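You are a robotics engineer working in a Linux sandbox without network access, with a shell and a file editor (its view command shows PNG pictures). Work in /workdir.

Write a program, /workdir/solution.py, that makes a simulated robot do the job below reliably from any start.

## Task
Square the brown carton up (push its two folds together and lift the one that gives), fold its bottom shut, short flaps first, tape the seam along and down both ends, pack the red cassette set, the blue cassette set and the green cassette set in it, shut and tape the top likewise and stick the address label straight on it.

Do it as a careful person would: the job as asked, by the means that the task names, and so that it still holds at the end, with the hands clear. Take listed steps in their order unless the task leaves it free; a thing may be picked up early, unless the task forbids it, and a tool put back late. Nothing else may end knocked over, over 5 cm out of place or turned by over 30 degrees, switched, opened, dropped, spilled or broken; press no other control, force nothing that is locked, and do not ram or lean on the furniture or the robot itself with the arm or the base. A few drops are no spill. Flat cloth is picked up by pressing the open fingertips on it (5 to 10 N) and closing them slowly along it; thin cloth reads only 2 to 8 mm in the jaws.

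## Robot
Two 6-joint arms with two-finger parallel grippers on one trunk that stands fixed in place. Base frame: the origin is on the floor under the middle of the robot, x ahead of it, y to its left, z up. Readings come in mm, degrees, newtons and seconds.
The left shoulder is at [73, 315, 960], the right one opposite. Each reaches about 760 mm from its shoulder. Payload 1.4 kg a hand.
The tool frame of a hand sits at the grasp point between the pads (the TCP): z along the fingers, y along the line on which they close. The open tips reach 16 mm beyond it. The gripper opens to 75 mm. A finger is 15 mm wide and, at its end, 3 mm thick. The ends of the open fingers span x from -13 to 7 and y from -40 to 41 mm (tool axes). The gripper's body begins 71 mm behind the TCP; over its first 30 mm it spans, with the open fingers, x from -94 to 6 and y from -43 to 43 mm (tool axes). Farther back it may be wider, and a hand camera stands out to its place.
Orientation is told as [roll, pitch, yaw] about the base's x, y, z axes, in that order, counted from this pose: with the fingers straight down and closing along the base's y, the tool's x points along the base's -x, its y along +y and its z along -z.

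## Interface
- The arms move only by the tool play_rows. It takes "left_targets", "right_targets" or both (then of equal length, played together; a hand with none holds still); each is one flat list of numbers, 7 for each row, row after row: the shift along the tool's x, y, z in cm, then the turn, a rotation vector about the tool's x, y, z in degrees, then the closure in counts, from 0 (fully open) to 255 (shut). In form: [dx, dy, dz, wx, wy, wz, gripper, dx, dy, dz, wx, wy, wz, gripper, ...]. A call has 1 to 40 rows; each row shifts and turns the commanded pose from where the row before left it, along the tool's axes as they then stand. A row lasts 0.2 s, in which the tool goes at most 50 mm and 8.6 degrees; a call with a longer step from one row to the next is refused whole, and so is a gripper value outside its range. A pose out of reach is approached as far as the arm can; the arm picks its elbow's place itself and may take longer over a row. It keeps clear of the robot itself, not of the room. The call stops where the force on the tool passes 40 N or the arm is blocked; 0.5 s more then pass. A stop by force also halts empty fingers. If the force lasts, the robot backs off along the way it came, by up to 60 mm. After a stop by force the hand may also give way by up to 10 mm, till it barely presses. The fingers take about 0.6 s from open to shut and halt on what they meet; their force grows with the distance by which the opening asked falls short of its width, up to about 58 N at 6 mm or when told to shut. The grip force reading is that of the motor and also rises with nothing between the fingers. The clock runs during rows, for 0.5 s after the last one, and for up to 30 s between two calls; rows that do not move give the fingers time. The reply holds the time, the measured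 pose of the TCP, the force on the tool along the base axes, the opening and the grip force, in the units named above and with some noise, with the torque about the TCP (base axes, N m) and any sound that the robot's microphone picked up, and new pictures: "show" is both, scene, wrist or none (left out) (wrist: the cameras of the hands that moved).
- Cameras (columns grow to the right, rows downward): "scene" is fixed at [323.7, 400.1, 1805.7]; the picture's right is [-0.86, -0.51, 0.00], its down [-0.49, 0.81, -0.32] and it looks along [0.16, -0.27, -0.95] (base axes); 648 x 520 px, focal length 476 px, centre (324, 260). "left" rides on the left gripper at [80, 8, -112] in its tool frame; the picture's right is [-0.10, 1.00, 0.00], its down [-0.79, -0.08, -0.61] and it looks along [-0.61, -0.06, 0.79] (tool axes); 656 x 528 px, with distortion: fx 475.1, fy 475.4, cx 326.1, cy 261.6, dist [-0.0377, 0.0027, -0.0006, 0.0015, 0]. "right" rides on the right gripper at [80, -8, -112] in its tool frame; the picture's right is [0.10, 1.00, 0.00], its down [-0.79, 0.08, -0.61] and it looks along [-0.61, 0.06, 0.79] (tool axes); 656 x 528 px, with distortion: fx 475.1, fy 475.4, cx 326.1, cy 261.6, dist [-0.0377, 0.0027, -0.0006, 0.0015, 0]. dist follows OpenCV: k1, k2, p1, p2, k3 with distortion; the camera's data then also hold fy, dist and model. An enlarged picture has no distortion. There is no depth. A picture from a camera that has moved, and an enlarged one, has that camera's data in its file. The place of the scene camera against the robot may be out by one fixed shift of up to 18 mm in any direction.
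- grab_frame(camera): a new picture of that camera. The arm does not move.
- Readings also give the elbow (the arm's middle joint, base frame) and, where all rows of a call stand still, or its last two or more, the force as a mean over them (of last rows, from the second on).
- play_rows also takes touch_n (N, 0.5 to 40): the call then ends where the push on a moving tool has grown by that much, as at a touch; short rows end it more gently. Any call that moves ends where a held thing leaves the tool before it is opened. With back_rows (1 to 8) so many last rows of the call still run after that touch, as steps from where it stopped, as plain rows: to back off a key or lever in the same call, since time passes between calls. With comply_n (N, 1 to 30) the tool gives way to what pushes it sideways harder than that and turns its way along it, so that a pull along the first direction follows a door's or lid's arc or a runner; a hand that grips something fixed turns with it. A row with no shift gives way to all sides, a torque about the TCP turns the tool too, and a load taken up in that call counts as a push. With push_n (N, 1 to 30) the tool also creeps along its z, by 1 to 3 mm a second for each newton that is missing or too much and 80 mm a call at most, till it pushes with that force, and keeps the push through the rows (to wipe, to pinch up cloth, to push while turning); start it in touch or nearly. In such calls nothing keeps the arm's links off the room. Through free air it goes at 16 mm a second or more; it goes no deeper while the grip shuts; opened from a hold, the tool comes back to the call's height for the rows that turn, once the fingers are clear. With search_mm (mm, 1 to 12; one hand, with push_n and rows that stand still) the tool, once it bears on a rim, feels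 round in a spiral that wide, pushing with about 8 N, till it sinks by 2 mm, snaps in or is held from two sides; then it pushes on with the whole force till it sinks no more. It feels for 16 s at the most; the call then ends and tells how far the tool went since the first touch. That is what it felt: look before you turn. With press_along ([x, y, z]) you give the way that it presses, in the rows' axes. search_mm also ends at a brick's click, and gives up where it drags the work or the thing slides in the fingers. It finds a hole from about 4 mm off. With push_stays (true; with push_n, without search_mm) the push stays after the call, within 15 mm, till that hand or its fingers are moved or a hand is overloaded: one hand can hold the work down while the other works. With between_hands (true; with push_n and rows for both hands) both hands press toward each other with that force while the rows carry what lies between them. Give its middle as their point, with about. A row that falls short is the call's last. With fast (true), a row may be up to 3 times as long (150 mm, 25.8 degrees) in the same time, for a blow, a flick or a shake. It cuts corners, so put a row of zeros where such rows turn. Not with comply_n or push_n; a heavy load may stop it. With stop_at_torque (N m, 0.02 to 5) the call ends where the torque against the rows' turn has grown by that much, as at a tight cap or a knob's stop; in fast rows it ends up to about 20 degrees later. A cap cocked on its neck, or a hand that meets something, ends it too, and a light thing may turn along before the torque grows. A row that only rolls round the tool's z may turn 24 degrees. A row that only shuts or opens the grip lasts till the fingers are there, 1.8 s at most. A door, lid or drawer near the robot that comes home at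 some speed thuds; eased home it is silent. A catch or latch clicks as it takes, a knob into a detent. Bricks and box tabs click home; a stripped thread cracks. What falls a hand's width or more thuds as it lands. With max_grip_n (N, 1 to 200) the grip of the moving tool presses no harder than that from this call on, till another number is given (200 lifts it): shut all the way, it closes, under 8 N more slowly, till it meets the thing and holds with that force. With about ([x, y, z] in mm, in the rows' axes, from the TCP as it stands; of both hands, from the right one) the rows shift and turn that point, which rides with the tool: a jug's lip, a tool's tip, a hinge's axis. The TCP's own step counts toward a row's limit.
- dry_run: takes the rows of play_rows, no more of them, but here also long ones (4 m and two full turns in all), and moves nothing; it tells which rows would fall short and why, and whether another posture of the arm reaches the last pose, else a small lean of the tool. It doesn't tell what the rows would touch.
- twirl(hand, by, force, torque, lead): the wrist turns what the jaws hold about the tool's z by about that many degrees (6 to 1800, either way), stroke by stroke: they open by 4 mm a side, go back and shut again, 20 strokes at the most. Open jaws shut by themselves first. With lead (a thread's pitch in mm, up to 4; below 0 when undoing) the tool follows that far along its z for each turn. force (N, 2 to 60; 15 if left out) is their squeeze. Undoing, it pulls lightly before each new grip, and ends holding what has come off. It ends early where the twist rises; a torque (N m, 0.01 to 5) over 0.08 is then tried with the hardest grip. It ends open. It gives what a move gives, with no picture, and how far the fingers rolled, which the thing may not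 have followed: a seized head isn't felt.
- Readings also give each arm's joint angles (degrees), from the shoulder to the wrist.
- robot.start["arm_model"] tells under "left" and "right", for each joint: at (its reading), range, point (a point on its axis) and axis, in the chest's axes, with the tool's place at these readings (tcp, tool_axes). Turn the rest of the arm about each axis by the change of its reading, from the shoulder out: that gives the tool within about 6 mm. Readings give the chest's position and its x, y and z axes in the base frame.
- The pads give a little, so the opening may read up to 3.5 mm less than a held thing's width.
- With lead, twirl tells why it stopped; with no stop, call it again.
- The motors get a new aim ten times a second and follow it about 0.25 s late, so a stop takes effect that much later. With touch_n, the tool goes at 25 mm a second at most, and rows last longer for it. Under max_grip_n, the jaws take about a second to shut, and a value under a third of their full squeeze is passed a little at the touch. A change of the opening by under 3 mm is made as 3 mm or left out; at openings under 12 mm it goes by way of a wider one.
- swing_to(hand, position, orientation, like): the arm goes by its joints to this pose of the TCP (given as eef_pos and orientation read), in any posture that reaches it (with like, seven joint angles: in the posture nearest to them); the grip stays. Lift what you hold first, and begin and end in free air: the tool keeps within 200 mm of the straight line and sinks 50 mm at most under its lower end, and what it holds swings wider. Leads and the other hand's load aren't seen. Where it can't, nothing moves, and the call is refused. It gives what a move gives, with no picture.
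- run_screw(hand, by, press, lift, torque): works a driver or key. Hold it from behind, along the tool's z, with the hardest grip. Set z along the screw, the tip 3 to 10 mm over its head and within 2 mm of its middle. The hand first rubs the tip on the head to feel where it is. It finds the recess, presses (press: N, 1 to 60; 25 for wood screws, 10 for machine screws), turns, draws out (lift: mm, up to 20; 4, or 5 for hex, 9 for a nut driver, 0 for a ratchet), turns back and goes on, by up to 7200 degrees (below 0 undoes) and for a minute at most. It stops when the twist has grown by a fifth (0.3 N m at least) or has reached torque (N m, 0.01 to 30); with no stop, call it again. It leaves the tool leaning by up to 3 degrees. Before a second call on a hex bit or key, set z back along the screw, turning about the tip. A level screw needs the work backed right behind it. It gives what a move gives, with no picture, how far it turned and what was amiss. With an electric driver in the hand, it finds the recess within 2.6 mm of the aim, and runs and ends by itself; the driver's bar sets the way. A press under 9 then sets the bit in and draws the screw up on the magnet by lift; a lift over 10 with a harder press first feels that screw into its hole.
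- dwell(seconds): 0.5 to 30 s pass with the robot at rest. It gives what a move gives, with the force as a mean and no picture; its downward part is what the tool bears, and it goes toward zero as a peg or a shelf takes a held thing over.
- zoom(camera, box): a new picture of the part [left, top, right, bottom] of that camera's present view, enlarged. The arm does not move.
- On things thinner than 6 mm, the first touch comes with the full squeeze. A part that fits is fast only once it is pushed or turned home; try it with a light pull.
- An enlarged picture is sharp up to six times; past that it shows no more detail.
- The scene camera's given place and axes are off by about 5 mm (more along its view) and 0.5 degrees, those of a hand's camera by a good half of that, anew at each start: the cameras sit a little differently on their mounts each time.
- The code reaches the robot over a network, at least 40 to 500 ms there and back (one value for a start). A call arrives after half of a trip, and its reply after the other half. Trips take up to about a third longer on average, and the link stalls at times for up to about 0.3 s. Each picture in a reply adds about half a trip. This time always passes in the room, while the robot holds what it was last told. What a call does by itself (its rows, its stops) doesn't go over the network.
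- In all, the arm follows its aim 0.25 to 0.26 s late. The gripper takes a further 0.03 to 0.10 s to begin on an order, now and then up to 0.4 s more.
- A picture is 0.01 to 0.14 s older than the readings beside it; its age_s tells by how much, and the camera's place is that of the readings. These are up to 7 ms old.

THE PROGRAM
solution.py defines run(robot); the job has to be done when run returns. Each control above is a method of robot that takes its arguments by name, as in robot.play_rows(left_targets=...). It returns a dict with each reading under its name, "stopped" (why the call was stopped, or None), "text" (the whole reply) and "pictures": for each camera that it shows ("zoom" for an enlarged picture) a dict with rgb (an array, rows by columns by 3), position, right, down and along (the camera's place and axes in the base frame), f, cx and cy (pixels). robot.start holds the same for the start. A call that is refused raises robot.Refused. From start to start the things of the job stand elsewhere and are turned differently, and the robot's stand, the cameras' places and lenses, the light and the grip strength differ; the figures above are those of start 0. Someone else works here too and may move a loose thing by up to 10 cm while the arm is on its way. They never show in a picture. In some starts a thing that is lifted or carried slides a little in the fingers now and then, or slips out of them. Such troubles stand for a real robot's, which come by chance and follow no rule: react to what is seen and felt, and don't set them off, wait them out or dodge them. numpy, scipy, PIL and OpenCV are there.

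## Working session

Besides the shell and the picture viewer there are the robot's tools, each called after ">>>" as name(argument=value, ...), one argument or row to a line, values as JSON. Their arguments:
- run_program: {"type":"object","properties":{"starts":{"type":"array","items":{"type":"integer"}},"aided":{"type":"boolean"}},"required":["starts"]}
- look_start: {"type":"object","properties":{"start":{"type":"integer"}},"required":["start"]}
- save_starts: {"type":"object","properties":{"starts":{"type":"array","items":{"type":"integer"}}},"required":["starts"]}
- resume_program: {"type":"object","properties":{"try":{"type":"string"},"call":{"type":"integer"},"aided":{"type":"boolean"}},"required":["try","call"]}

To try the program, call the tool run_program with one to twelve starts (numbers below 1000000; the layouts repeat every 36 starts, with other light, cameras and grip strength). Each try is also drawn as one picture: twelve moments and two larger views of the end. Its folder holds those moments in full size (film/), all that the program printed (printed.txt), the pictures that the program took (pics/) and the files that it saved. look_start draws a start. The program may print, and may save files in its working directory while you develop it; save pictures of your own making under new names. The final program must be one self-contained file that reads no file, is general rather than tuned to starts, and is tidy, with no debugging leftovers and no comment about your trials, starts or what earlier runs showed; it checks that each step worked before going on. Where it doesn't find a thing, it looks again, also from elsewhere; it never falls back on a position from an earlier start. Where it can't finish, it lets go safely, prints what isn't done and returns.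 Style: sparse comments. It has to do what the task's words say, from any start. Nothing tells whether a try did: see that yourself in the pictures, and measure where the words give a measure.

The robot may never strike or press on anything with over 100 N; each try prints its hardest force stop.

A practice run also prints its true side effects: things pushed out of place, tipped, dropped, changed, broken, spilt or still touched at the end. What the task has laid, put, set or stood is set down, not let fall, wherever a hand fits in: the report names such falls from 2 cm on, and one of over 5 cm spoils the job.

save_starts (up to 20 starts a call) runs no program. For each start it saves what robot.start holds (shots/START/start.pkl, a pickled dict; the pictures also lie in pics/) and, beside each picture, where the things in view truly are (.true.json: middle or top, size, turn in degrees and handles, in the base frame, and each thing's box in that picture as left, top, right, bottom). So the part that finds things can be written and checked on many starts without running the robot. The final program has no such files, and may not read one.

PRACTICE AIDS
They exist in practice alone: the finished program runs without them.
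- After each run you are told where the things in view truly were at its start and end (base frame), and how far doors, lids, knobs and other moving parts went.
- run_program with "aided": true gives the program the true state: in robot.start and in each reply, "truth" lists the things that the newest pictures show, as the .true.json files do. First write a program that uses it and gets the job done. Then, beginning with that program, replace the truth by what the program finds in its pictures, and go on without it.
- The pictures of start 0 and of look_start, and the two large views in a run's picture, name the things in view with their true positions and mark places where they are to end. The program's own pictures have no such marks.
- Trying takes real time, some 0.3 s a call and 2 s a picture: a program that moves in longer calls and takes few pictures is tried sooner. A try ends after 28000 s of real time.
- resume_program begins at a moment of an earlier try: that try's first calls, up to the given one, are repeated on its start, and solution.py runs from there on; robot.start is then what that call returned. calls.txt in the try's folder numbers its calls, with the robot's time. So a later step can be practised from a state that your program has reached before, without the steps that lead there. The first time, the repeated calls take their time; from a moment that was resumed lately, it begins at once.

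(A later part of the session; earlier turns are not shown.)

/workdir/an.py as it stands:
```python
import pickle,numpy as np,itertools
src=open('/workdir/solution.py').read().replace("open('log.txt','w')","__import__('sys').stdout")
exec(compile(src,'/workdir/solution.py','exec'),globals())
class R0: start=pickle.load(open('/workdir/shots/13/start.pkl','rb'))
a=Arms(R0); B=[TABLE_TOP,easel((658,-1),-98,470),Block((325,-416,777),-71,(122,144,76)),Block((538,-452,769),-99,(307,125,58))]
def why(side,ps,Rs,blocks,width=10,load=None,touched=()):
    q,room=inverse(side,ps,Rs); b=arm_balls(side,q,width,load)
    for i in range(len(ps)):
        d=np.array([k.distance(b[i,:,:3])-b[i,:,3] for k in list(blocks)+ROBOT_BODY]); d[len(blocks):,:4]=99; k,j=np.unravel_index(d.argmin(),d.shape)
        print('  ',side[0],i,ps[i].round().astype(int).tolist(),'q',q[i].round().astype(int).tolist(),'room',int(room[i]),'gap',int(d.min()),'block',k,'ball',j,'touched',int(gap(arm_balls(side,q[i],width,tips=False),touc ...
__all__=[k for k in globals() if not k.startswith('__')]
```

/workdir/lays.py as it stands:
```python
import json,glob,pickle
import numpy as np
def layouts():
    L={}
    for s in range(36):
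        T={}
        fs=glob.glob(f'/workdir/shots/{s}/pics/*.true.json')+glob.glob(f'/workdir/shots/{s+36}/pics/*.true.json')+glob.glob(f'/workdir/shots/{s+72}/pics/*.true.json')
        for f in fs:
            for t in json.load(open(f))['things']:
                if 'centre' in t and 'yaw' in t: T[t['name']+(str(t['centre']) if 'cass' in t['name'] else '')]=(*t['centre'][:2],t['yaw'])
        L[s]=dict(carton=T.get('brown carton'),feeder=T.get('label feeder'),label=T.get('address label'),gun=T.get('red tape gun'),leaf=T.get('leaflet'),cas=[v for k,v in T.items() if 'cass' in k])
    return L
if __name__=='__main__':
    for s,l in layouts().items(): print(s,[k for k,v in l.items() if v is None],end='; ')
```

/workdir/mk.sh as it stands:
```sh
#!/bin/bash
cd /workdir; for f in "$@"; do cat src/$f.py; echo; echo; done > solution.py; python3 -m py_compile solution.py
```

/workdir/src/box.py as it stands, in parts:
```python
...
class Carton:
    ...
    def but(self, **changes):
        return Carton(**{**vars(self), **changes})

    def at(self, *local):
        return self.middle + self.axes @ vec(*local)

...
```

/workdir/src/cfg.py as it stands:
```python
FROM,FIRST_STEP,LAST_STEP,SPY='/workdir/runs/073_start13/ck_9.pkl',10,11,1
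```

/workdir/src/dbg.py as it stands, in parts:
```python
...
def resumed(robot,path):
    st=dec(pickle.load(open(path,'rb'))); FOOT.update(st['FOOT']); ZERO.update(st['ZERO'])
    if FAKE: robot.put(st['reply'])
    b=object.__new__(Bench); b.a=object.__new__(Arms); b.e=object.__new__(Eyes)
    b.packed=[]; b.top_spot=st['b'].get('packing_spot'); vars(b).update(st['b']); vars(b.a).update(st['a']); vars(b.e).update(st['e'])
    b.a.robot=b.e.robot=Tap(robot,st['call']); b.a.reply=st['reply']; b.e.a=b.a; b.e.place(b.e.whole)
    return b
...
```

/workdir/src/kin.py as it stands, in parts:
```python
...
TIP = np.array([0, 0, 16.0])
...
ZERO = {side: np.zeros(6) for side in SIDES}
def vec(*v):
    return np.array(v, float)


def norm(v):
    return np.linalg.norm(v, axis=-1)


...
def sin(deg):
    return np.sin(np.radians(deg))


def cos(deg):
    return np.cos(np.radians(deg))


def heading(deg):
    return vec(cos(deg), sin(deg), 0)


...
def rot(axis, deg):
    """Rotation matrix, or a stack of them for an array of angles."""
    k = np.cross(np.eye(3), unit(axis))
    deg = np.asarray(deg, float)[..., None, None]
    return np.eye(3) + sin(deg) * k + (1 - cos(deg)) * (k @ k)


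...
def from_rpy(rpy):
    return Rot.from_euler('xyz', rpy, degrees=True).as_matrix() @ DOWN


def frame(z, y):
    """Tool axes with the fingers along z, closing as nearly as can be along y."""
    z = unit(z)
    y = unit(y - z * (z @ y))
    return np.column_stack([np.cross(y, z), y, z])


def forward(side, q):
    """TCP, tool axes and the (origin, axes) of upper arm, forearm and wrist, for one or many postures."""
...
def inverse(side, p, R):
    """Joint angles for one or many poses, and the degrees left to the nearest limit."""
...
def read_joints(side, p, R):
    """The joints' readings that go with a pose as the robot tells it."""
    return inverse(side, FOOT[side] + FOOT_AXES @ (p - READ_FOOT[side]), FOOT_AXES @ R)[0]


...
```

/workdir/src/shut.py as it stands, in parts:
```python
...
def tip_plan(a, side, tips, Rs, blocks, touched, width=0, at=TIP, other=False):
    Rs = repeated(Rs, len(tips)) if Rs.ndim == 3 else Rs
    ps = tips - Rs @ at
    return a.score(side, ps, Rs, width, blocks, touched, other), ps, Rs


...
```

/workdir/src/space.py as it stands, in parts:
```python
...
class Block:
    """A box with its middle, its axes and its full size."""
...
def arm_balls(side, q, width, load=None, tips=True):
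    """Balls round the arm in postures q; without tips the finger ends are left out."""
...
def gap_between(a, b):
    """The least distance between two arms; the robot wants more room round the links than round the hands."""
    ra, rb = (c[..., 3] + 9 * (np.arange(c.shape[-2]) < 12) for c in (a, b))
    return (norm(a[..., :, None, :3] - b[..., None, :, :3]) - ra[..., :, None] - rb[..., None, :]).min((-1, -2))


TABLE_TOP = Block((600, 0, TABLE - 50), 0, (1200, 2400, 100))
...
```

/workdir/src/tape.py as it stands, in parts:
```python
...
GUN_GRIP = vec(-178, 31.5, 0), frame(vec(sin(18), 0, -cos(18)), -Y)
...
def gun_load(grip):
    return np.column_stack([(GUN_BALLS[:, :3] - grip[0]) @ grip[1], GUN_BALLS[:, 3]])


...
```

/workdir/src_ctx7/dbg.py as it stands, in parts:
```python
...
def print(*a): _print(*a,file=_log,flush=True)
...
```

View /workdir/runs/074_start13/film.png

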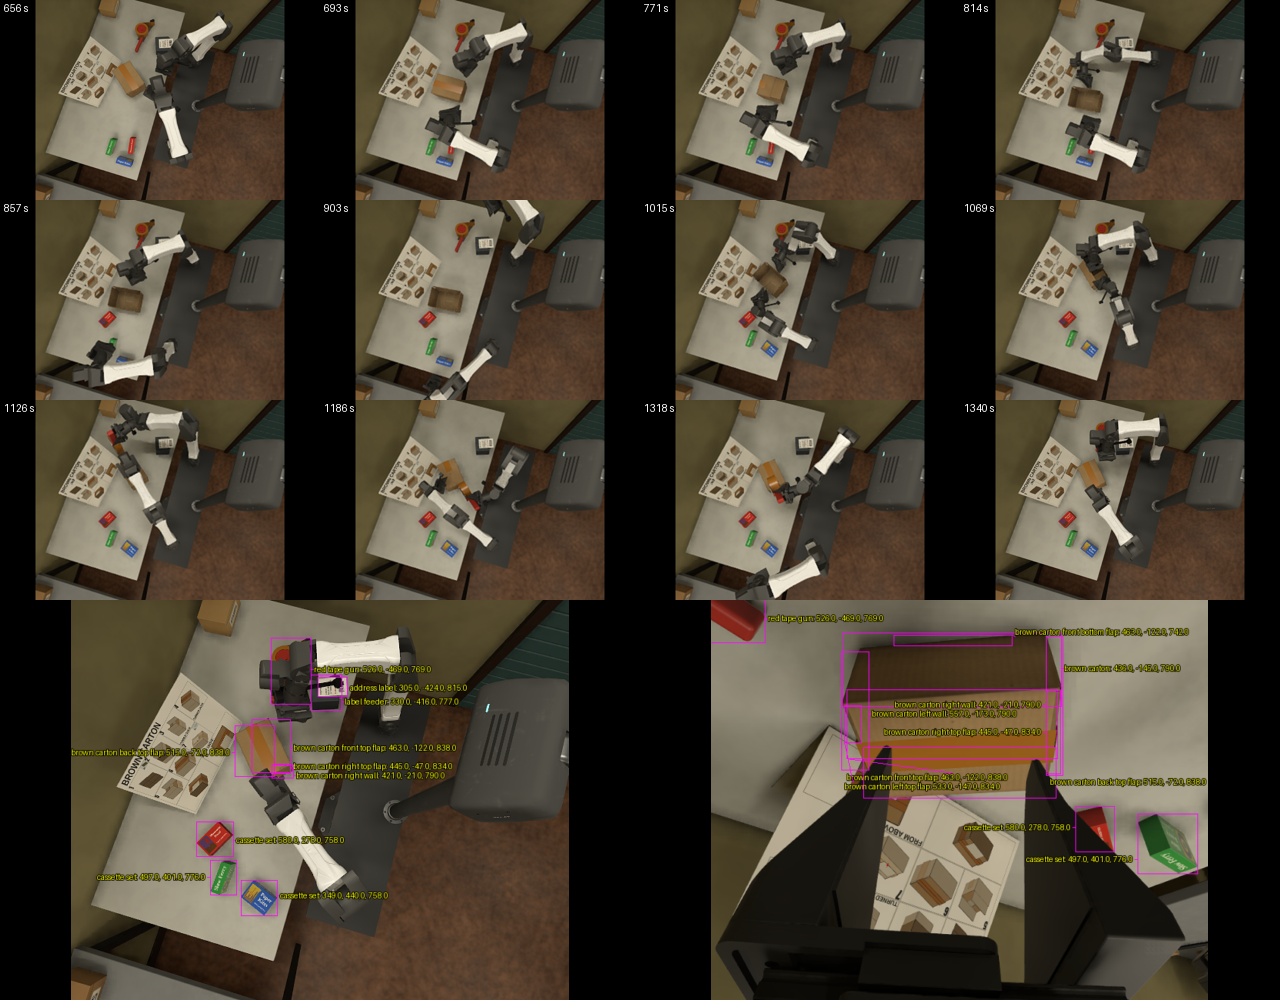

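```bash
cd /workdir && sed -n '738,746p' runs/074_start13/calls.txt | cut -c1-260; ls runs/074_start13 | head -20; cat > t12.py <<'E'
from an import *
b=resumed(R0,'runs/074_start13/ck_10.pkl'); a=b.a; box=b.box.but(folds=(90,)*4)
length,across=box.axes.T[:2]
pr,Rr=vec(513.1,-138.8,1042.1),from_rpy((-55.2,-66.5,101.6))
qr=read_joints('right',pr,Rr); print('right q',qr, 'tool in box',(forward('right',qr+ZERO['right'])[0]-box.middle)@box.axes)
BR=arm_balls('right',qr+ZERO['right'],22,gun_load(GUN_GRIP))
for t in (35,45):
  R=frame(length*sin(t)-Z*cos(t),across); p=box.at(-35,0,50)-R@TIP
  for name,d in (('hold',Z*0),('up22',Z*22-R[:,2]*12),('up45',Z*45-R[:,2]*25),('back',Z*12-length*50)):
    q=inverse('left',p+d,R)[0]; BL=arm_balls('left',q,48)
    D=norm(BL[:,None,:3]-BR[None,:,:3])-BL[:,3,None]-BR[None,:,3]; i,j=np.unravel_index(D.argmin(),D.shape)
    print(t,name,q.round(),'gap',D.min().round(),i,j,(BL[i,:3]-box.middle)@box.axes,(BR[j,:3]-box.middle)@box.axes,gap_between(BL,BR).round())
E
python3 t12.py
```

```text
738 1151.0 s play_rows
739 1151.1 s zoom
740 1152.2 s play_rows
741 1153.0 s play_rows
742 1154.2 s play_rows
743 1156.0 s play_rows
744 1161.0 s play_rows
745 1161.1 s zoom
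746 1168.2 s play_rows
calls.txt
ck_10.pkl
ck_11.pkl
film
film.png
log.txt
pics
printed.txt
solution.py
views.pkl
right q [ 11.1   2.3 120.9 -17.6  58.  -28. ] tool in box [ 37.9   9.4 242.1]
35 hold [47. 45. 76. 25. 92.  4.] gap 24.0 11 41 [-52.9  -4.6 260. ] [ -1.8 -24.1 296.4] 15.0
35 up22 [47. 41. 74. 30. 93.  4.] gap 19.0 11 14 [-59.8  -4.6 291.9] [-22.9 -42.3 329.1] 10.0
35 up45 [47. 38. 72. 35. 93.  4.] gap 12.0 11 14 [-67.2  -4.7 325.5] [-22.9 -42.3 329.1] 3.0
35 back [47. 33. 93. 20. 93.  5.] gap 58.0 11 17 [-102.9   -5.1  272. ] [-15.  -49.6 305.5] 49.0
45 hold [47. 38. 93.  5. 93.  4.] gap 54.0 42 66 [-30.1  34.  163.8] [ 60.8  11.4 173.9] 46.0
45 up22 [47. 34. 92.  9. 93.  4.] gap 49.0 11 14 [-97.5  -4.4 284.2] [-22.9 -42.3 329.1] 40.0
45 up45 [47. 30. 91. 14. 94.  4.] gap 41.0 52 23 [-47.7 -34.  226.5] [  0.8 -64.3 258.1] 38.0
45 back [ 48.  28. 107.   1.  94.   4.] gap 92.0 11 14 [-139.1   -4.8  265.7] [-22.9 -42.3 329.1] 83.0
```

```bash
cd /workdir && cat src/x8.py src/x9.py; grep -n "def find_label" -A22 src/find.py; cat src/see.py
```

```text
def run(robot):
    a,e=dev(robot); flat=lying(487,71,-88).body(FLAP,FLAP); B=OB+[flat,TABLE_TOP]
    u=heading(-71); v=np.cross(Z,u); c=vec(305,-424,815); feeder=Block(c+v*30-Z*38,-71,(120,110,74)); O=[b for b in B if b is not OB[3]]
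    a.park('left',B); a.grip('left',75)
    peek(a,e,'right',c-v*45,B,azs=(-71,-50,-90,-30),els=(35,50,65),ds=(200,260))
    a.park('right',B)
    R=rot(u,-60)@frame(v*cos(-15)+u*sin(-15),Z); up=R[:,1]*np.sign(R[2,1])
    far=c-v*36+Z*2.5
    at=lambda w:far-up*w/2-R@TIP
    a.closure['right']=int(255*(1-32/75))
    print(a.score('right',np.array([[at(32)+Z*40,at(32),at(0)]]),np.array([[R]*3]),32,O,[feeder]))
    a.travel('right',at(32)+Z*45,R,B); a.level('right')
    peek(a,e,'left',c-v*45,B,azs=(-71,-80,-90),els=(15,25,35),ds=(230,300,380))
    a.move('right',at(32),speed=8); keep(e.hand('left')); keep(e.hand('right')); rep(a,'right'); print(lab(a))
    for w in(20,10,0):
        a.play({'right':[(at(w),R,int(255*(1-w/75)))]*2},max_grip_n=25); keep(e.hand('left')); rep(a,'right'); print(lab(a),heard(a))
    keep(e.hand('right'))
    for d in(Z*10,Z*15,Z*20+v*5,Z*25+v*20,Z*30+v*30,Z*40):
        a.shift('right',d,speed=6); keep(e.hand('left')); rep(a,'right'); print(lab(a),heard(a))
    keep(e.hand('right')); keep(e.scene(c+Z*70,300))
def run(robot):
    a,e=dev(robot); restore(a); flat=lying(487,71,-88).body(FLAP,FLAP); B=OB+[flat,TABLE_TOP]
    p,R=a.pose('right'); u=heading(-74); L=rot(u,-66)@np.column_stack([u,np.cross(Z,u),Z]); c=vec(340,-424,919)
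    Lh=R.T@L; ch=R.T@(c-p); print(Lh,ch); end=ch+Lh[:,1]*57
    top=752.5; u=heading(0); v=Y; tip=vec(487,-3,top)
    def at(theta,back,h):
        G=rot(u,-theta)@np.column_stack([u,v,Z])@Lh.T; return tip-v*back+Z*h-G@(end-Lh[:,1]*93),G
    a.park('left',B)
    for th in(30,35,40,45,50):
        P=[at(th,93*cos(th),93*sin(th)+15),at(th,90,7)]
        print(th,a.score('right',np.array([[x[0] for x in P]]),np.array([[x[1] for x in P]]),10,[b for b in B if b is not flat],[flat]))
    th=40
    a.load['right']=np.array([[*(ch+Lh@vec(x,y,0)),10] for x in(-30,30) for y in(0,48)])
    a.travel('right',*at(th,93*cos(th),93*sin(th)+30),B); a.level('right'); a.load['right']=None
    peek(a,e,'left',tip-v*50+Z*20,B,azs=(0,-20,-40,180,160,200),els=(20,30,40),ds=(230,300))
    def s(tag): keep(e.hand('left')); rep(a,'right',tag); print(lab(a),heard(a))
    for t in(40,30,20,12,5):
        a.move('right',*at(th,93*cos(t)-(40-t)*.08,93*sin(t)),speed=4); s(t)
    a.grip('right',10); s('open')
    for k in range(3):
        a.shift('right',-v*10+Z*2,speed=3); s('back')
    a.shift('right',-v*30+Z*30,speed=8); s('away'); keep(e.scene(tip-v*50,300))
73:def find_label(views, table, others=()):
74-    """The label as it lies on its feeder."""
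75-    dark = plan_of(views, 'dark', 72, others) * (inside(table, GROUND, (10, 70)) > 0), (120, 118), (0, 26)
76-    light = ndimage.grey_closing(np.nan_to_num(plan_of(views, 'paper', 75, others)), 3), LABEL
77-    guesses = [g for g in locate([dark, dark, light], 360, 8) if abs(wrap(g[2] + 90)) < 75]
78-    return best_fit(lambda k: [label_sheet(*k)], guesses, (6, 6, 4), views, 'paper', others, 4)
79-
80-
81-def find_cassette(views, colour, others=(), masked=()):
82-    """A cassette set that stands on its long edge."""
83-    clear = np.all([b.distance(GROUND + Z * 30) > 0 for b in [TABLE_TOP, *masked]], 0)
84-    guesses = locate([(plan_of(views, colour, height, others) * clear, CASSETTE[:2]) for height in (70, 45)])
85-    return best_fit(lambda k: [cassette(*k)], [(*g, 0) for g in guesses], (8, 8, 5, 3), views, colour, others, 6)
def first_hit(eye, points, blocks, shrink=0.0):
    """How far along the way from the eye to each point the first block lies, as a fraction."""
    first = np.full(points.shape[:-1], np.inf)
    for block in blocks:
        half = np.maximum(block.size / 2 - shrink, 0.01)
        start, way = (eye - block.middle) @ block.axes, (points - eye) @ block.axes + 1e-9
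        a, b = (-half - start) / way, (half - start) / way
        enter = np.minimum(a, b).max(-1)
        first = np.minimum(first, np.where((enter < np.maximum(a, b).min(-1)) & (enter > 0), enter, np.inf))
    return first


def edge_samples(blocks, spacing):
    """Points along the blocks' edges: the block, the edge's axis and the place in units of the block's size."""
    rows = []
    for (b, block), axis in itertools.product(enumerate(blocks), range(3)):
        count = int(block.size[axis] / spacing)
        corners = itertools.product((-0.5, 0.5) if block.size[0] > 5 else (0,), (-0.5, 0.5))
        for t, corner in itertools.product(range(count), corners):
            rows.append((b, axis, *np.insert(corner, axis, (t + 0.5) / count - 0.5)))
    rows = np.array(rows)
    return rows[:, 0].astype(int), rows[:, 1].astype(int), rows[:, 2:]


def edge_points(blocks, samples):
    which, axis, place = samples
    middles, axes, sizes = (np.array([getattr(b, k) for b in blocks])[which] for k in ('middle', 'axes', 'size'))
    return middles + (axes @ (place * sizes)[..., None])[..., 0], axes[np.arange(len(which)), :, axis]


def facing(block, eye):
    """Of a thin plate, whose rims look dark, only the face that is turned to the eye."""
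    if block.size[0] > 5:
        return block
    normal = block.axes[:, 0] * np.sign((eye - block.middle) @ block.axes[:, 0])
    return Block(block.middle + normal * block.size[0] / 2, block.axes, block.size * vec(0, 1, 1))


def edge_evidence(view, blocks, samples, colour, others, offsets):
    """For the edge points in sight: their indices, normals, whether they are on the outline, and how much
    the picture looks like their edge at each offset along the normal."""
    blocks = [facing(b, view.p) for b in blocks]
    points, ways = edge_points(blocks, samples)
    sight = points - view.p
    seen = (first_hit(view.p, points, blocks + others, 0.6) > 1) & (np.abs((unit(sight) * ways).sum(-1)) < 0.95)
    seen = np.flatnonzero(seen & (view.sample(view.free, points[None])[0] > 0.9))
    if not len(seen):
        return seen, np.zeros((0, 3)), np.zeros(0, bool), np.zeros((0, len(offsets)))
    points, normals = points[seen], unit(np.cross(sight, ways)[seen])
    pixel = norm(sight[seen])[:, None, None] / view.K[0, 0] * normals[:, None]
    line = points[:, None] + offsets[:, None] * normals[:, None]
    tones = view.tones()
    step = sum(view.sample(tones, line + pixel + ways[seen, None] * t) - view.sample(tones, line - pixel + ways[seen, None] * t)
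               for t in (-1.5, 0, 1.5)) / 3
    strength = norm(step) + 2 * norm(step - step.mean(-1, keepdims=True))
    body = [np.isfinite(first_hit(view.p, points + s * vec(1.5, 7)[:, None, None] * normals, blocks)).any(0)[:, None] for s in (-1, 1)]
    shown = [view.sample(view.mask(colour), line + s * 2.5 * pixel) for s in (-1, 1)]
    gate = np.prod([np.where(b, m, 1 - 0.6 * m) for b, m in zip(body, shown)], 0) * np.where(body[0] & body[1], 0.6, 1)
    return seen, normals, (body[0] ^ body[1])[:, 0], strength / (strength + 0.3) * gate * view.sample(view.free, line)


def fit(shape, guess, sigma, views, colour, others=(), spacing=7.0):
    """The values near guess for which the edges of the blocks shape(values) lie on edges in the views.

    Also returns the share of the outline that the pictures bear out and the length of it in sight."""
    guess, sigma, random = np.array(guess, float), np.array(sigma, float), np.random.default_rng(0)
    samples, values = edge_samples(shape(guess), spacing), guess
    for spread in (1, 0.5, 0.2, 0.06):
        blocks = shape(values)
        points = edge_points(blocks, samples)[0]
        moves = np.array([edge_points(shape(values + 0.01 * s), samples)[0] - points for s in np.diag(sigma)]) * 100
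        reach = 2 + 2 * spread * np.percentile(norm(norm(moves).T), 90)
        offsets = np.linspace(-reach, reach, 101)
        parts = [edge_evidence(v, blocks, samples, colour, list(others), offsets) for v in views]
        seen, normals, outline, evidence = map(np.concatenate, zip(*parts))
        if outline.sum() < 5:
            return guess, 0.0, 0.0
        slopes, rows = (moves[:, seen] * normals).sum(-1) * 50 / reach, np.arange(len(seen))
        best, scatter = np.zeros(len(guess)), np.full(len(guess), float(spread))
        for width in (9, 7, 5, 3, 2, 1):
            smooth = ndimage.uniform_filter1d(ndimage.maximum_filter1d(evidence, width), width + 1 - width % 2)
            trials = best + scatter * random.normal(size=(300, len(guess)))
            score = smooth[rows, np.clip(np.rint(trials @ slopes).astype(int) + 50, 0, 100)].sum(1)
            elite = trials[np.argsort(norm(trials + (values - guess) / sigma) ** 2 * 0.5 - score)[:20]]
            best, scatter = elite.mean(0), elite.std(0) * 1.2 + 0.03 * spread
        values = values + best * sigma
    found = ndimage.maximum_filter1d(evidence, int(150 / reach) | 1)[rows, np.clip(np.rint(best @ slopes).astype(int) + 50, 0, 100)]
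    return values, (found[outline] > 0.3).mean(), outline.sum() * spacing


CELL = 5.0
GROUND = np.stack(np.meshgrid(np.arange(150, 880, CELL), np.arange(-850, 800, CELL), [TABLE], indexing='ij'), -1)[:, :, 0]


def plan_of(views, colour, height, others=()):
    """For each cell of the table, how well the views agree on that colour at that height; nan where none sees it."""
    points, total, count = GROUND + Z * height, 0, 0
    for view in views:
        free = (view.sample(view.free, points) > 0.9) & (first_hit(view.p, points, others) > 1)
        total, count = total + free * view.sample(view.mask(colour), points), count + free
    return total / np.where(count, count, np.nan)


def patch(yaw, size, offset=(0, 0), rim=15.0):
    """A template for plans: a rectangle against its surround."""
    half = np.ceil((norm(vec(*size)) / 2 + norm(vec(*offset)) + rim) / CELL)
    cells = np.stack(np.meshgrid(*[np.arange(-half, half + 1) * CELL] * 2, indexing='ij'), -1) @ rot(Z, yaw)[:2, :2]
    beyond = (np.abs(cells - offset) - np.divide(size, 2)).max(-1)
    inner, outer = beyond < 0, (beyond > 0) & (beyond < rim)
    return inner / inner.sum() - 0.7 * outer / outer.sum()


def locate(layers, period=180, count=3, least=0.2):
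    """The few (x, y, yaw) at which the layers, each a plan with a patch's size and offset, match best."""
    yaws, found = np.arange(0, period, 5), []
    scores = np.array([sum(cv2.filter2D(np.nan_to_num(plan, nan=0.15), -1, patch(yaw, *form)) for plan, *form in layers) for yaw in yaws])
    while len(found) < count and scores.max() > least * len(layers):
        k, i, j = np.unravel_index(np.argmax(scores), scores.shape)
        found.append(vec(*GROUND[i, j, :2], wrap(yaws[k])))
        scores[np.abs(wrap(yaws - yaws[k], period)) < 30, max(i - 3, 0):i + 4, max(j - 3, 0):j + 4] = 0
    return found


def best_fit(shape, guesses, *details, least=0.55):
    """Of the fits from several guesses, the values that the pictures bear out best; None if they bear out none."""
    values, best = None, least
    for guess in guesses:
        found, support, _ = fit(shape, guess, *details)
        if support > best:
            values, best = found, support
        if best > 0.85:
            break
    SUPPORT[0] = best * 100
    return values
```

```bash
cd /workdir && grep -n "def label_sheet" -B3 -A5 src/find.py; cat src/eyes.py; cat > t12.py <<'E'
from an import *
from lays import layouts
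L=layouts()
for st in range(36):
    l=L[st]; f=l['feeder']
    if not f: continue
    lab=l['label'] or (*(vec(*f[:2])-26*heading(f[2]+90)[:2]),f[2])
    u=heading(lab[2]); v=np.cross(Z,u); c=vec(*lab[:2],815); out=[]
    for bend in (60,68,75):
        opts=[(s,fl) for s in (0,15,-15,30,-30) for fl in (1,-1)]
        Rs=np.array([rot(u,-bend)@frame(v*cos(s)-u*sin(s),Z*fl) for s,fl in opts])
        tips=c-v*42+np.array([Z*45,Z*2,Z*100+v*55])
        sc=tip_plan(a,'right',tips,Rs,[TABLE_TOP],[Block(c+v*14-Z*38,lab[2],(122,144,76))],32)[0]
        k=sc.argmax(); out.append('%3d(%3d)%s'%(sc[k],sc[:6].max(),opts[k]))
    print(st,[int(x) for x in lab],*out)
E
python3 t12.py
```

```text
7-    return [Block(at(-89.5, -20, 29), yaw, (130, 24, 32)), Block(at(35, 8, 29), yaw, (80, 80, 50))]
8-
9-
10:def label_sheet(x, y, yaw, height=75.0):
11-    return Block((x, y, TABLE + height), rot(Z, yaw) @ np.column_stack([Z, X, Y]), (0.2, *LABEL))
12-
13-
14-def find_table(views):
15-    """The table's near edge and its left and right ends."""
def looking(side, target, azimuth, dip, distance, roll):
    """The hand's poses for which its camera, sighting that way, has the target in the free part of its picture."""
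    s = -SIGN[side]
    mount = Rot.from_matrix(np.column_stack([vec(-0.1 * s, 1, 0), vec(-0.79, -0.08 * s, -0.61), vec(-0.61, -0.06 * s, 0.79)]))
    sight = rot(Z, azimuth) @ rot(Y, dip) @ np.column_stack([Y, Z, X])
    R = sight @ rot(Z, roll) @ rot(X, -12) @ mount.as_matrix().T
    return target - sight[..., 2] * distance[..., None] - R @ vec(80, 8 * s, -112), R


class Eyes:
    """Takes pictures and puts their cameras where they truly are."""

    def __init__(self, arms):
        self.a, self.robot = arms, arms.robot
        self.error = {source: np.zeros(6) for source in ('scene', *SIDES)}
        self.white = dict.fromkeys(self.error, vec(150, 145, 130))
        self.whole = self.scene()

    def view(self, source, picture):
        view, a = View(picture, source), self.a
        p, R = (np.zeros(3), np.eye(3)) if source == 'scene' else a.told(source)
        view.mount = (view.p - p) @ R, R.T @ view.R
        view.arms = {s: (a.joints(s) - ZERO[s], a.opening(s), a.load[s]) for s in SIDES}
        return self.place(view)

    def place(self, view):
        error, source = self.error[view.source], view.source
        p, R = (np.zeros(3), np.eye(3)) if source == 'scene' else forward(source, view.arms[source][0] + ZERO[source])[:2]
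        view.p, view.R = p + R @ (view.mount[0] + error[:3]), R @ view.mount[1] @ from_rotvec(error[3:])
        view.reset(self.white[source])
        for side, (q, width, load) in view.arms.items():
            for i, balls in enumerate(arm_solids(side, q + ZERO[side], width, load)):
                if side != source or i not in (1, 2, 4, 5):
                    view.hide(balls)
        return view

    def hand(self, side):
        self.a.reply = self.robot.dwell(seconds=0.5)
        return self.view(side, self.robot.grab_frame(camera=side)['pictures'][side])

    def scene(self, middle=None, size=420.0):
        """The fixed camera's picture, enlarged round middle."""
        if middle is None:
            return self.view('scene', self.robot.grab_frame(camera='scene')['pictures']['scene'])
        whole = self.whole
        full = vec(*whole.rgb.shape[1::-1])
        half = full / 2 * np.clip(size * whole.K[0, 0] / norm(middle - whole.p) / full[1], 1 / 6, 0.99)
        centre = np.clip(whole.project(middle), half, full - half)
        box = [int(v) for v in (*(centre - half), *(centre + half))]
        return self.view('scene', self.robot.zoom(camera='scene', box=box)['pictures']['zoom'])

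    def aim(self, side, target, blocks, azimuth, dip, distance, roll=0.0):
        """Brings a hand's camera to bear on the target, as nearly that way as the arm can."""
        a, noise = self.a, self.a.random.normal(size=(500, 4)) * np.linspace(0, 1.6, 500)[:, None]
        values = vec(azimuth, dip, distance, roll) + noise * (25, 12, 0.08 * distance, 60)
        p, R = looking(side, target, *values.T)
        good = np.flatnonzero(a.score(side, p[:, None], R[:, None], a.width(side), blocks, load=a.load[side]) > 11)
        sight = Block((self.whole.p + target) / 2, frame(target - self.whole.p, X), (150, 150, norm(target - self.whole.p)))
        hides = gap(arm_balls(side, inverse(side, p[good], R[good])[0], 0), [sight]) < 0
        for i in good[np.argsort(norm(noise[good]) + 0.8 * hides)][:4]:
            try:
                a.travel(side, p[i], R[i], blocks)
                return
            except Trouble:
                continue

    def look(self, side, *sight, **options):
        self.aim(side, *sight, **options)
        return self.hand(side)

    def survey(self):
        """Looks at the leaflet and the table from many postures and corrects the models of arms and cameras.

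        Returns the views of the table and the marks that were seen."""
        a, views, tables, middle = self.a, [], [], vec(780, -50, 890)
        room = [Block((600, 0, TABLE), 0, (1200, 2400, 190)), easel((570, 0), 90, 1200)]
        for side in SIDES:
            a.park(side, room)
        self.whole = self.scene()
        scenes = [self.whole] + [self.scene(vec(450, y, TABLE), 480) for y in (-380, 0, 380)]
        for rolls in ((-25, 25), (-130, -95, -60, -20, 20, 60, 95, 130), (-110, -40, 40, 110), (-80, 0, 80)):
            for side in SIDES:
                s = SIGN[side]
                for roll in rolls:
                    azimuth, dip, distance = a.random.uniform((-5, 8, 330), (50, 50, 560))
                    views.append(self.look(side, middle, room, azimuth * s, dip, distance, roll))
                for x, y, azimuth in ((340, 40, 45), (520, 130, 20), (520, 480, -15), (330, 380, -10)) if len(rolls) == 8 else ():
                    tables.append(self.look(side, vec(x, -y * s, TABLE), room, azimuth * s, 72, 600))
                a.park(side, room)
            if len(rolls) == 2:
                middle = rough_middle(views, middle)
                scenes.append(self.scene(middle, 520))
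                continue
            errors, marks, shares = calibrate(scenes, views + tables)
            if all(sum(n >= 15 for v, n in zip(views + tables, shares[1:]) if v.source == s) >= 8 for s in SIDES):
                break
        for source, error in errors.items():
            self.error[source] = error[:6]
        for side in SIDES:
            ZERO[side], FOOT[side] = errors[side][6:12], FOOT[side] + errors[side][12:]
        self.balance([self.place(v) for v in scenes + tables])
        a.resume()
        return [self.place(v) for v in scenes + tables], marks

    def balance(self, views):
        """Takes each camera's white from the grey table."""
        points = GROUND[40:86:3, 80:250:3]
        for source in self.white:
            seen = np.concatenate([v.sample(v.rgb, points)[v.sample(v.free, points) > 0.9] for v in views if v.source == source])
            self.white[source] = np.median(seen[seen.min(1) > 0.75 * np.percentile(seen.min(1), 85)], 0)

    def shift(self, d, views):
        """Moves the origin of the whole model."""
        for side in SIDES:
            FOOT[side] = FOOT[side] + d
        self.error['scene'][:3] += d
        self.a.resume()
        for view in views:
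            self.place(view)
0 [455, -280, -90]  15( 15)(0, 1)  15( 15)(0, 1)  15( 15)(0, 1)
1 [439, -554, -78]  15( 15)(0, 1)  15( 15)(0, 1)  15( 15)(0, 1)
3 [357, -320, -75]  15( 15)(0, 1)  15( 15)(0, 1)  15( 15)(0, 1)
4 [369, -415, -102]  15( 15)(0, 1)  15( 15)(0, 1)  15( 15)(0, 1)
5 [362, -202, -101]  15( 15)(0, -1)  15( 15)(0, -1)  15( 15)(0, -1)
6 [374, -157, -112]  15( 15)(0, -1)  15( 15)(0, -1)  15( 15)(0, -1)
7 [419, -389, -112]  15( 15)(0, 1)  15( 15)(0, 1)  15( 15)(0, 1)
9 [349, -262, -87]  15( 15)(-15, -1)  15( 15)(0, 1)  15( 15)(0, 1)
10 [455, -280, -90]  15( 15)(0, 1)  15( 15)(0, 1)  15( 15)(0, 1)
11 [397, -278, -88]  15( 15)(0, 1)  15( 15)(0, 1)  15( 15)(0, 1)
12 [290, -374, -99]   9(  2)(-30, -1)  11(  9)(-30, -1)  15( 15)(-15, -1)
13 [305, -424, -71]  15( 15)(0, 1)  15( 15)(0, 1)  15( 15)(0, 1)
14 [460, -263, -101]  15( 15)(0, -1)  15( 15)(0, -1)  15( 15)(0, 1)
15 [355, -230, -90]  15( 15)(0, -1)  15( 15)(0, 1)  15( 15)(0, 1)
16 [385, -329, -61]  15( 15)(0, 1)  15( 15)(0, 1)  15( 15)(0, 1)
17 [455, -230, -90]  15( 15)(0, 1)  15( 15)(0, 1)  15( 15)(0, 1)
18 [422, -420, -75]  15( 15)(0, 1)  15( 15)(0, 1)  15( 15)(0, 1)
19 [370, -348, -95]  15( 15)(0, 1)  15( 15)(0, 1)  15( 15)(0, 1)
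20 [389, -288, -98]  15( 15)(0, 1)  15( 15)(0, 1)  15( 15)(0, 1)
21 [378, -369, -91]  15( 15)(0, 1)  15( 15)(0, 1)  15( 15)(0, 1)
22 [355, -330, -90]  15( 15)(15, 1)  15( 15)(0, 1)  15( 15)(0, 1)
23 [398, -306, -90]  15( 15)(0, 1)  15( 15)(0, 1)  15( 15)(0, 1)
24 [361, -273, -92]  15( 15)(0, -1)  15( 15)(0, 1)  15( 15)(0, 1)
25 [381, -296, -113]  15( 15)(0, -1)  15( 15)(0, -1)  15( 15)(0, -1)
26 [337, -248, -87]  15( 15)(-15, -1)  15( 15)(0, 1)  15( 15)(0, 1)
28 [285, -341, -76]  10(  2)(30, 1)  11(  9)(30, 1)  15( 15)(15, 1)
29 [295, -292, -102]  10(  8)(-30, -1)  15( 15)(-15, -1)  15( 15)(0, -1)
30 [278, -269, -93]   0(  0)(0, 1)   1( -2)(-30, -1)   7(  4)(-30, -1)
31 [280, -269, -112]  10(  4)(-30, -1)  11( 11)(-30, -1)  15( 15)(-15, -1)
32 [305, -280, -90]  10(  9)(30, 1)  15( 15)(-15, -1)  15( 15)(0, 1)
33 [252, -204, -83]   0(  0)(0, 1) -12(-12)(0, 1)  -6( -6)(0, 1)
34 [359, -277, -63]  15( 15)(0, 1)  15( 15)(0, 1)  15( 15)(0, 1)
35 [328, -306, -94]  15( 15)(-15, -1)  15( 15)(0, -1)  15( 15)(0, 1)
```

```bash
cd /workdir && ls && wc -l src/*.py && cat mk3.sh
```

```text
__pycache__
a1.py
an.py
c0.py
c1.py
c10.py
c11.py
c2.py
c3.py
c4.py
c5.py
c6.py
c7.py
c8.py
c9.py
cal1.py
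cal13.pkl
cal2.pkl
cal24.pkl
cal7.pkl
crop.py
d1.py
d2.py
d3.py
d4.py
dry.pkl
ex.py
fake.py
flex.pkl
g1.py
g2.py
g3.py
k1.py
l1.py
last.sh
lay.py
lays.py
log.sh
log.txt
mk.sh
mk2.sh
mk3.sh
mont.py
pics
res.py
runs
shots
show.py
solution.py
src
src_ctx5
src_ctx7
start0
t1.py
t10.py
t11.py
t12.py
t2.py
t3.py
t4.py
t5.py
t6.py
t7.py
t8.py
t9.py
tab.py
tables.pkl
tools.py
top.py
   102 src/bench.py
    65 src/box.py
   102 src/calib.py
    57 src/cam.py
    98 src/carry.py
     1 src/cfg.py
    87 src/dbg.py
    98 src/erect.py
   119 src/eyes.py
    85 src/find.py
   275 src/flat.py
   158 src/kin.py
     0 src/label.py
    32 src/main.py
   311 src/motion.py
    40 src/pack.py
     1 src/res.py
   134 src/see.py
   150 src/shut.py
   140 src/shut_ctx10.py
    94 src/shut_old.py
    89 src/space.py
   228 src/steps.py
   275 src/tape.py
    24 src/tape_old.py
   110 src/turn.py
    11 src/x0.py
    30 src/x1.py
     5 src/x10.py
    46 src/x11.py
    16 src/x2.py
    23 src/x3.py
    16 src/x4.py
    37 src/x5.py
    50 src/x6.py
    30 src/x7.py
    20 src/x8.py
    22 src/x9.py
    31 src/x_basic.py
  3212 total
#!/bin/bash
# mk3.sh LAST_STEP [RUN CKPT [extra part]] : dev build; prints the call to resume from
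cd /workdir; P="kin space cam calib box see find motion eyes bench carry flat erect shut tape turn pack label main dbg"
for p in $P; do touch src/$p.py; done
if [ -n "$2" ] && [ "$2" != - ]; then f=$(ls -d /workdir/runs/$2*| head -1)/ck_$3.pkl; n=${FIRST:-$(( ${3//[!0-9]/} + 1 ))}; python3 -c "import pickle;print('resume','$f',pickle.load(open('$f','rb'))['call'])"; echo "FROM,FIRST_STEP,LAST_STEP,SPY='$f',$n,$1,${SPY:-1}" > src/cfg.py
else echo "FROM,FIRST_STEP,LAST_STEP,SPY=None,0,$1,${SPY:-1}" > src/cfg.py; fi
./mk.sh $P cfg $4
```

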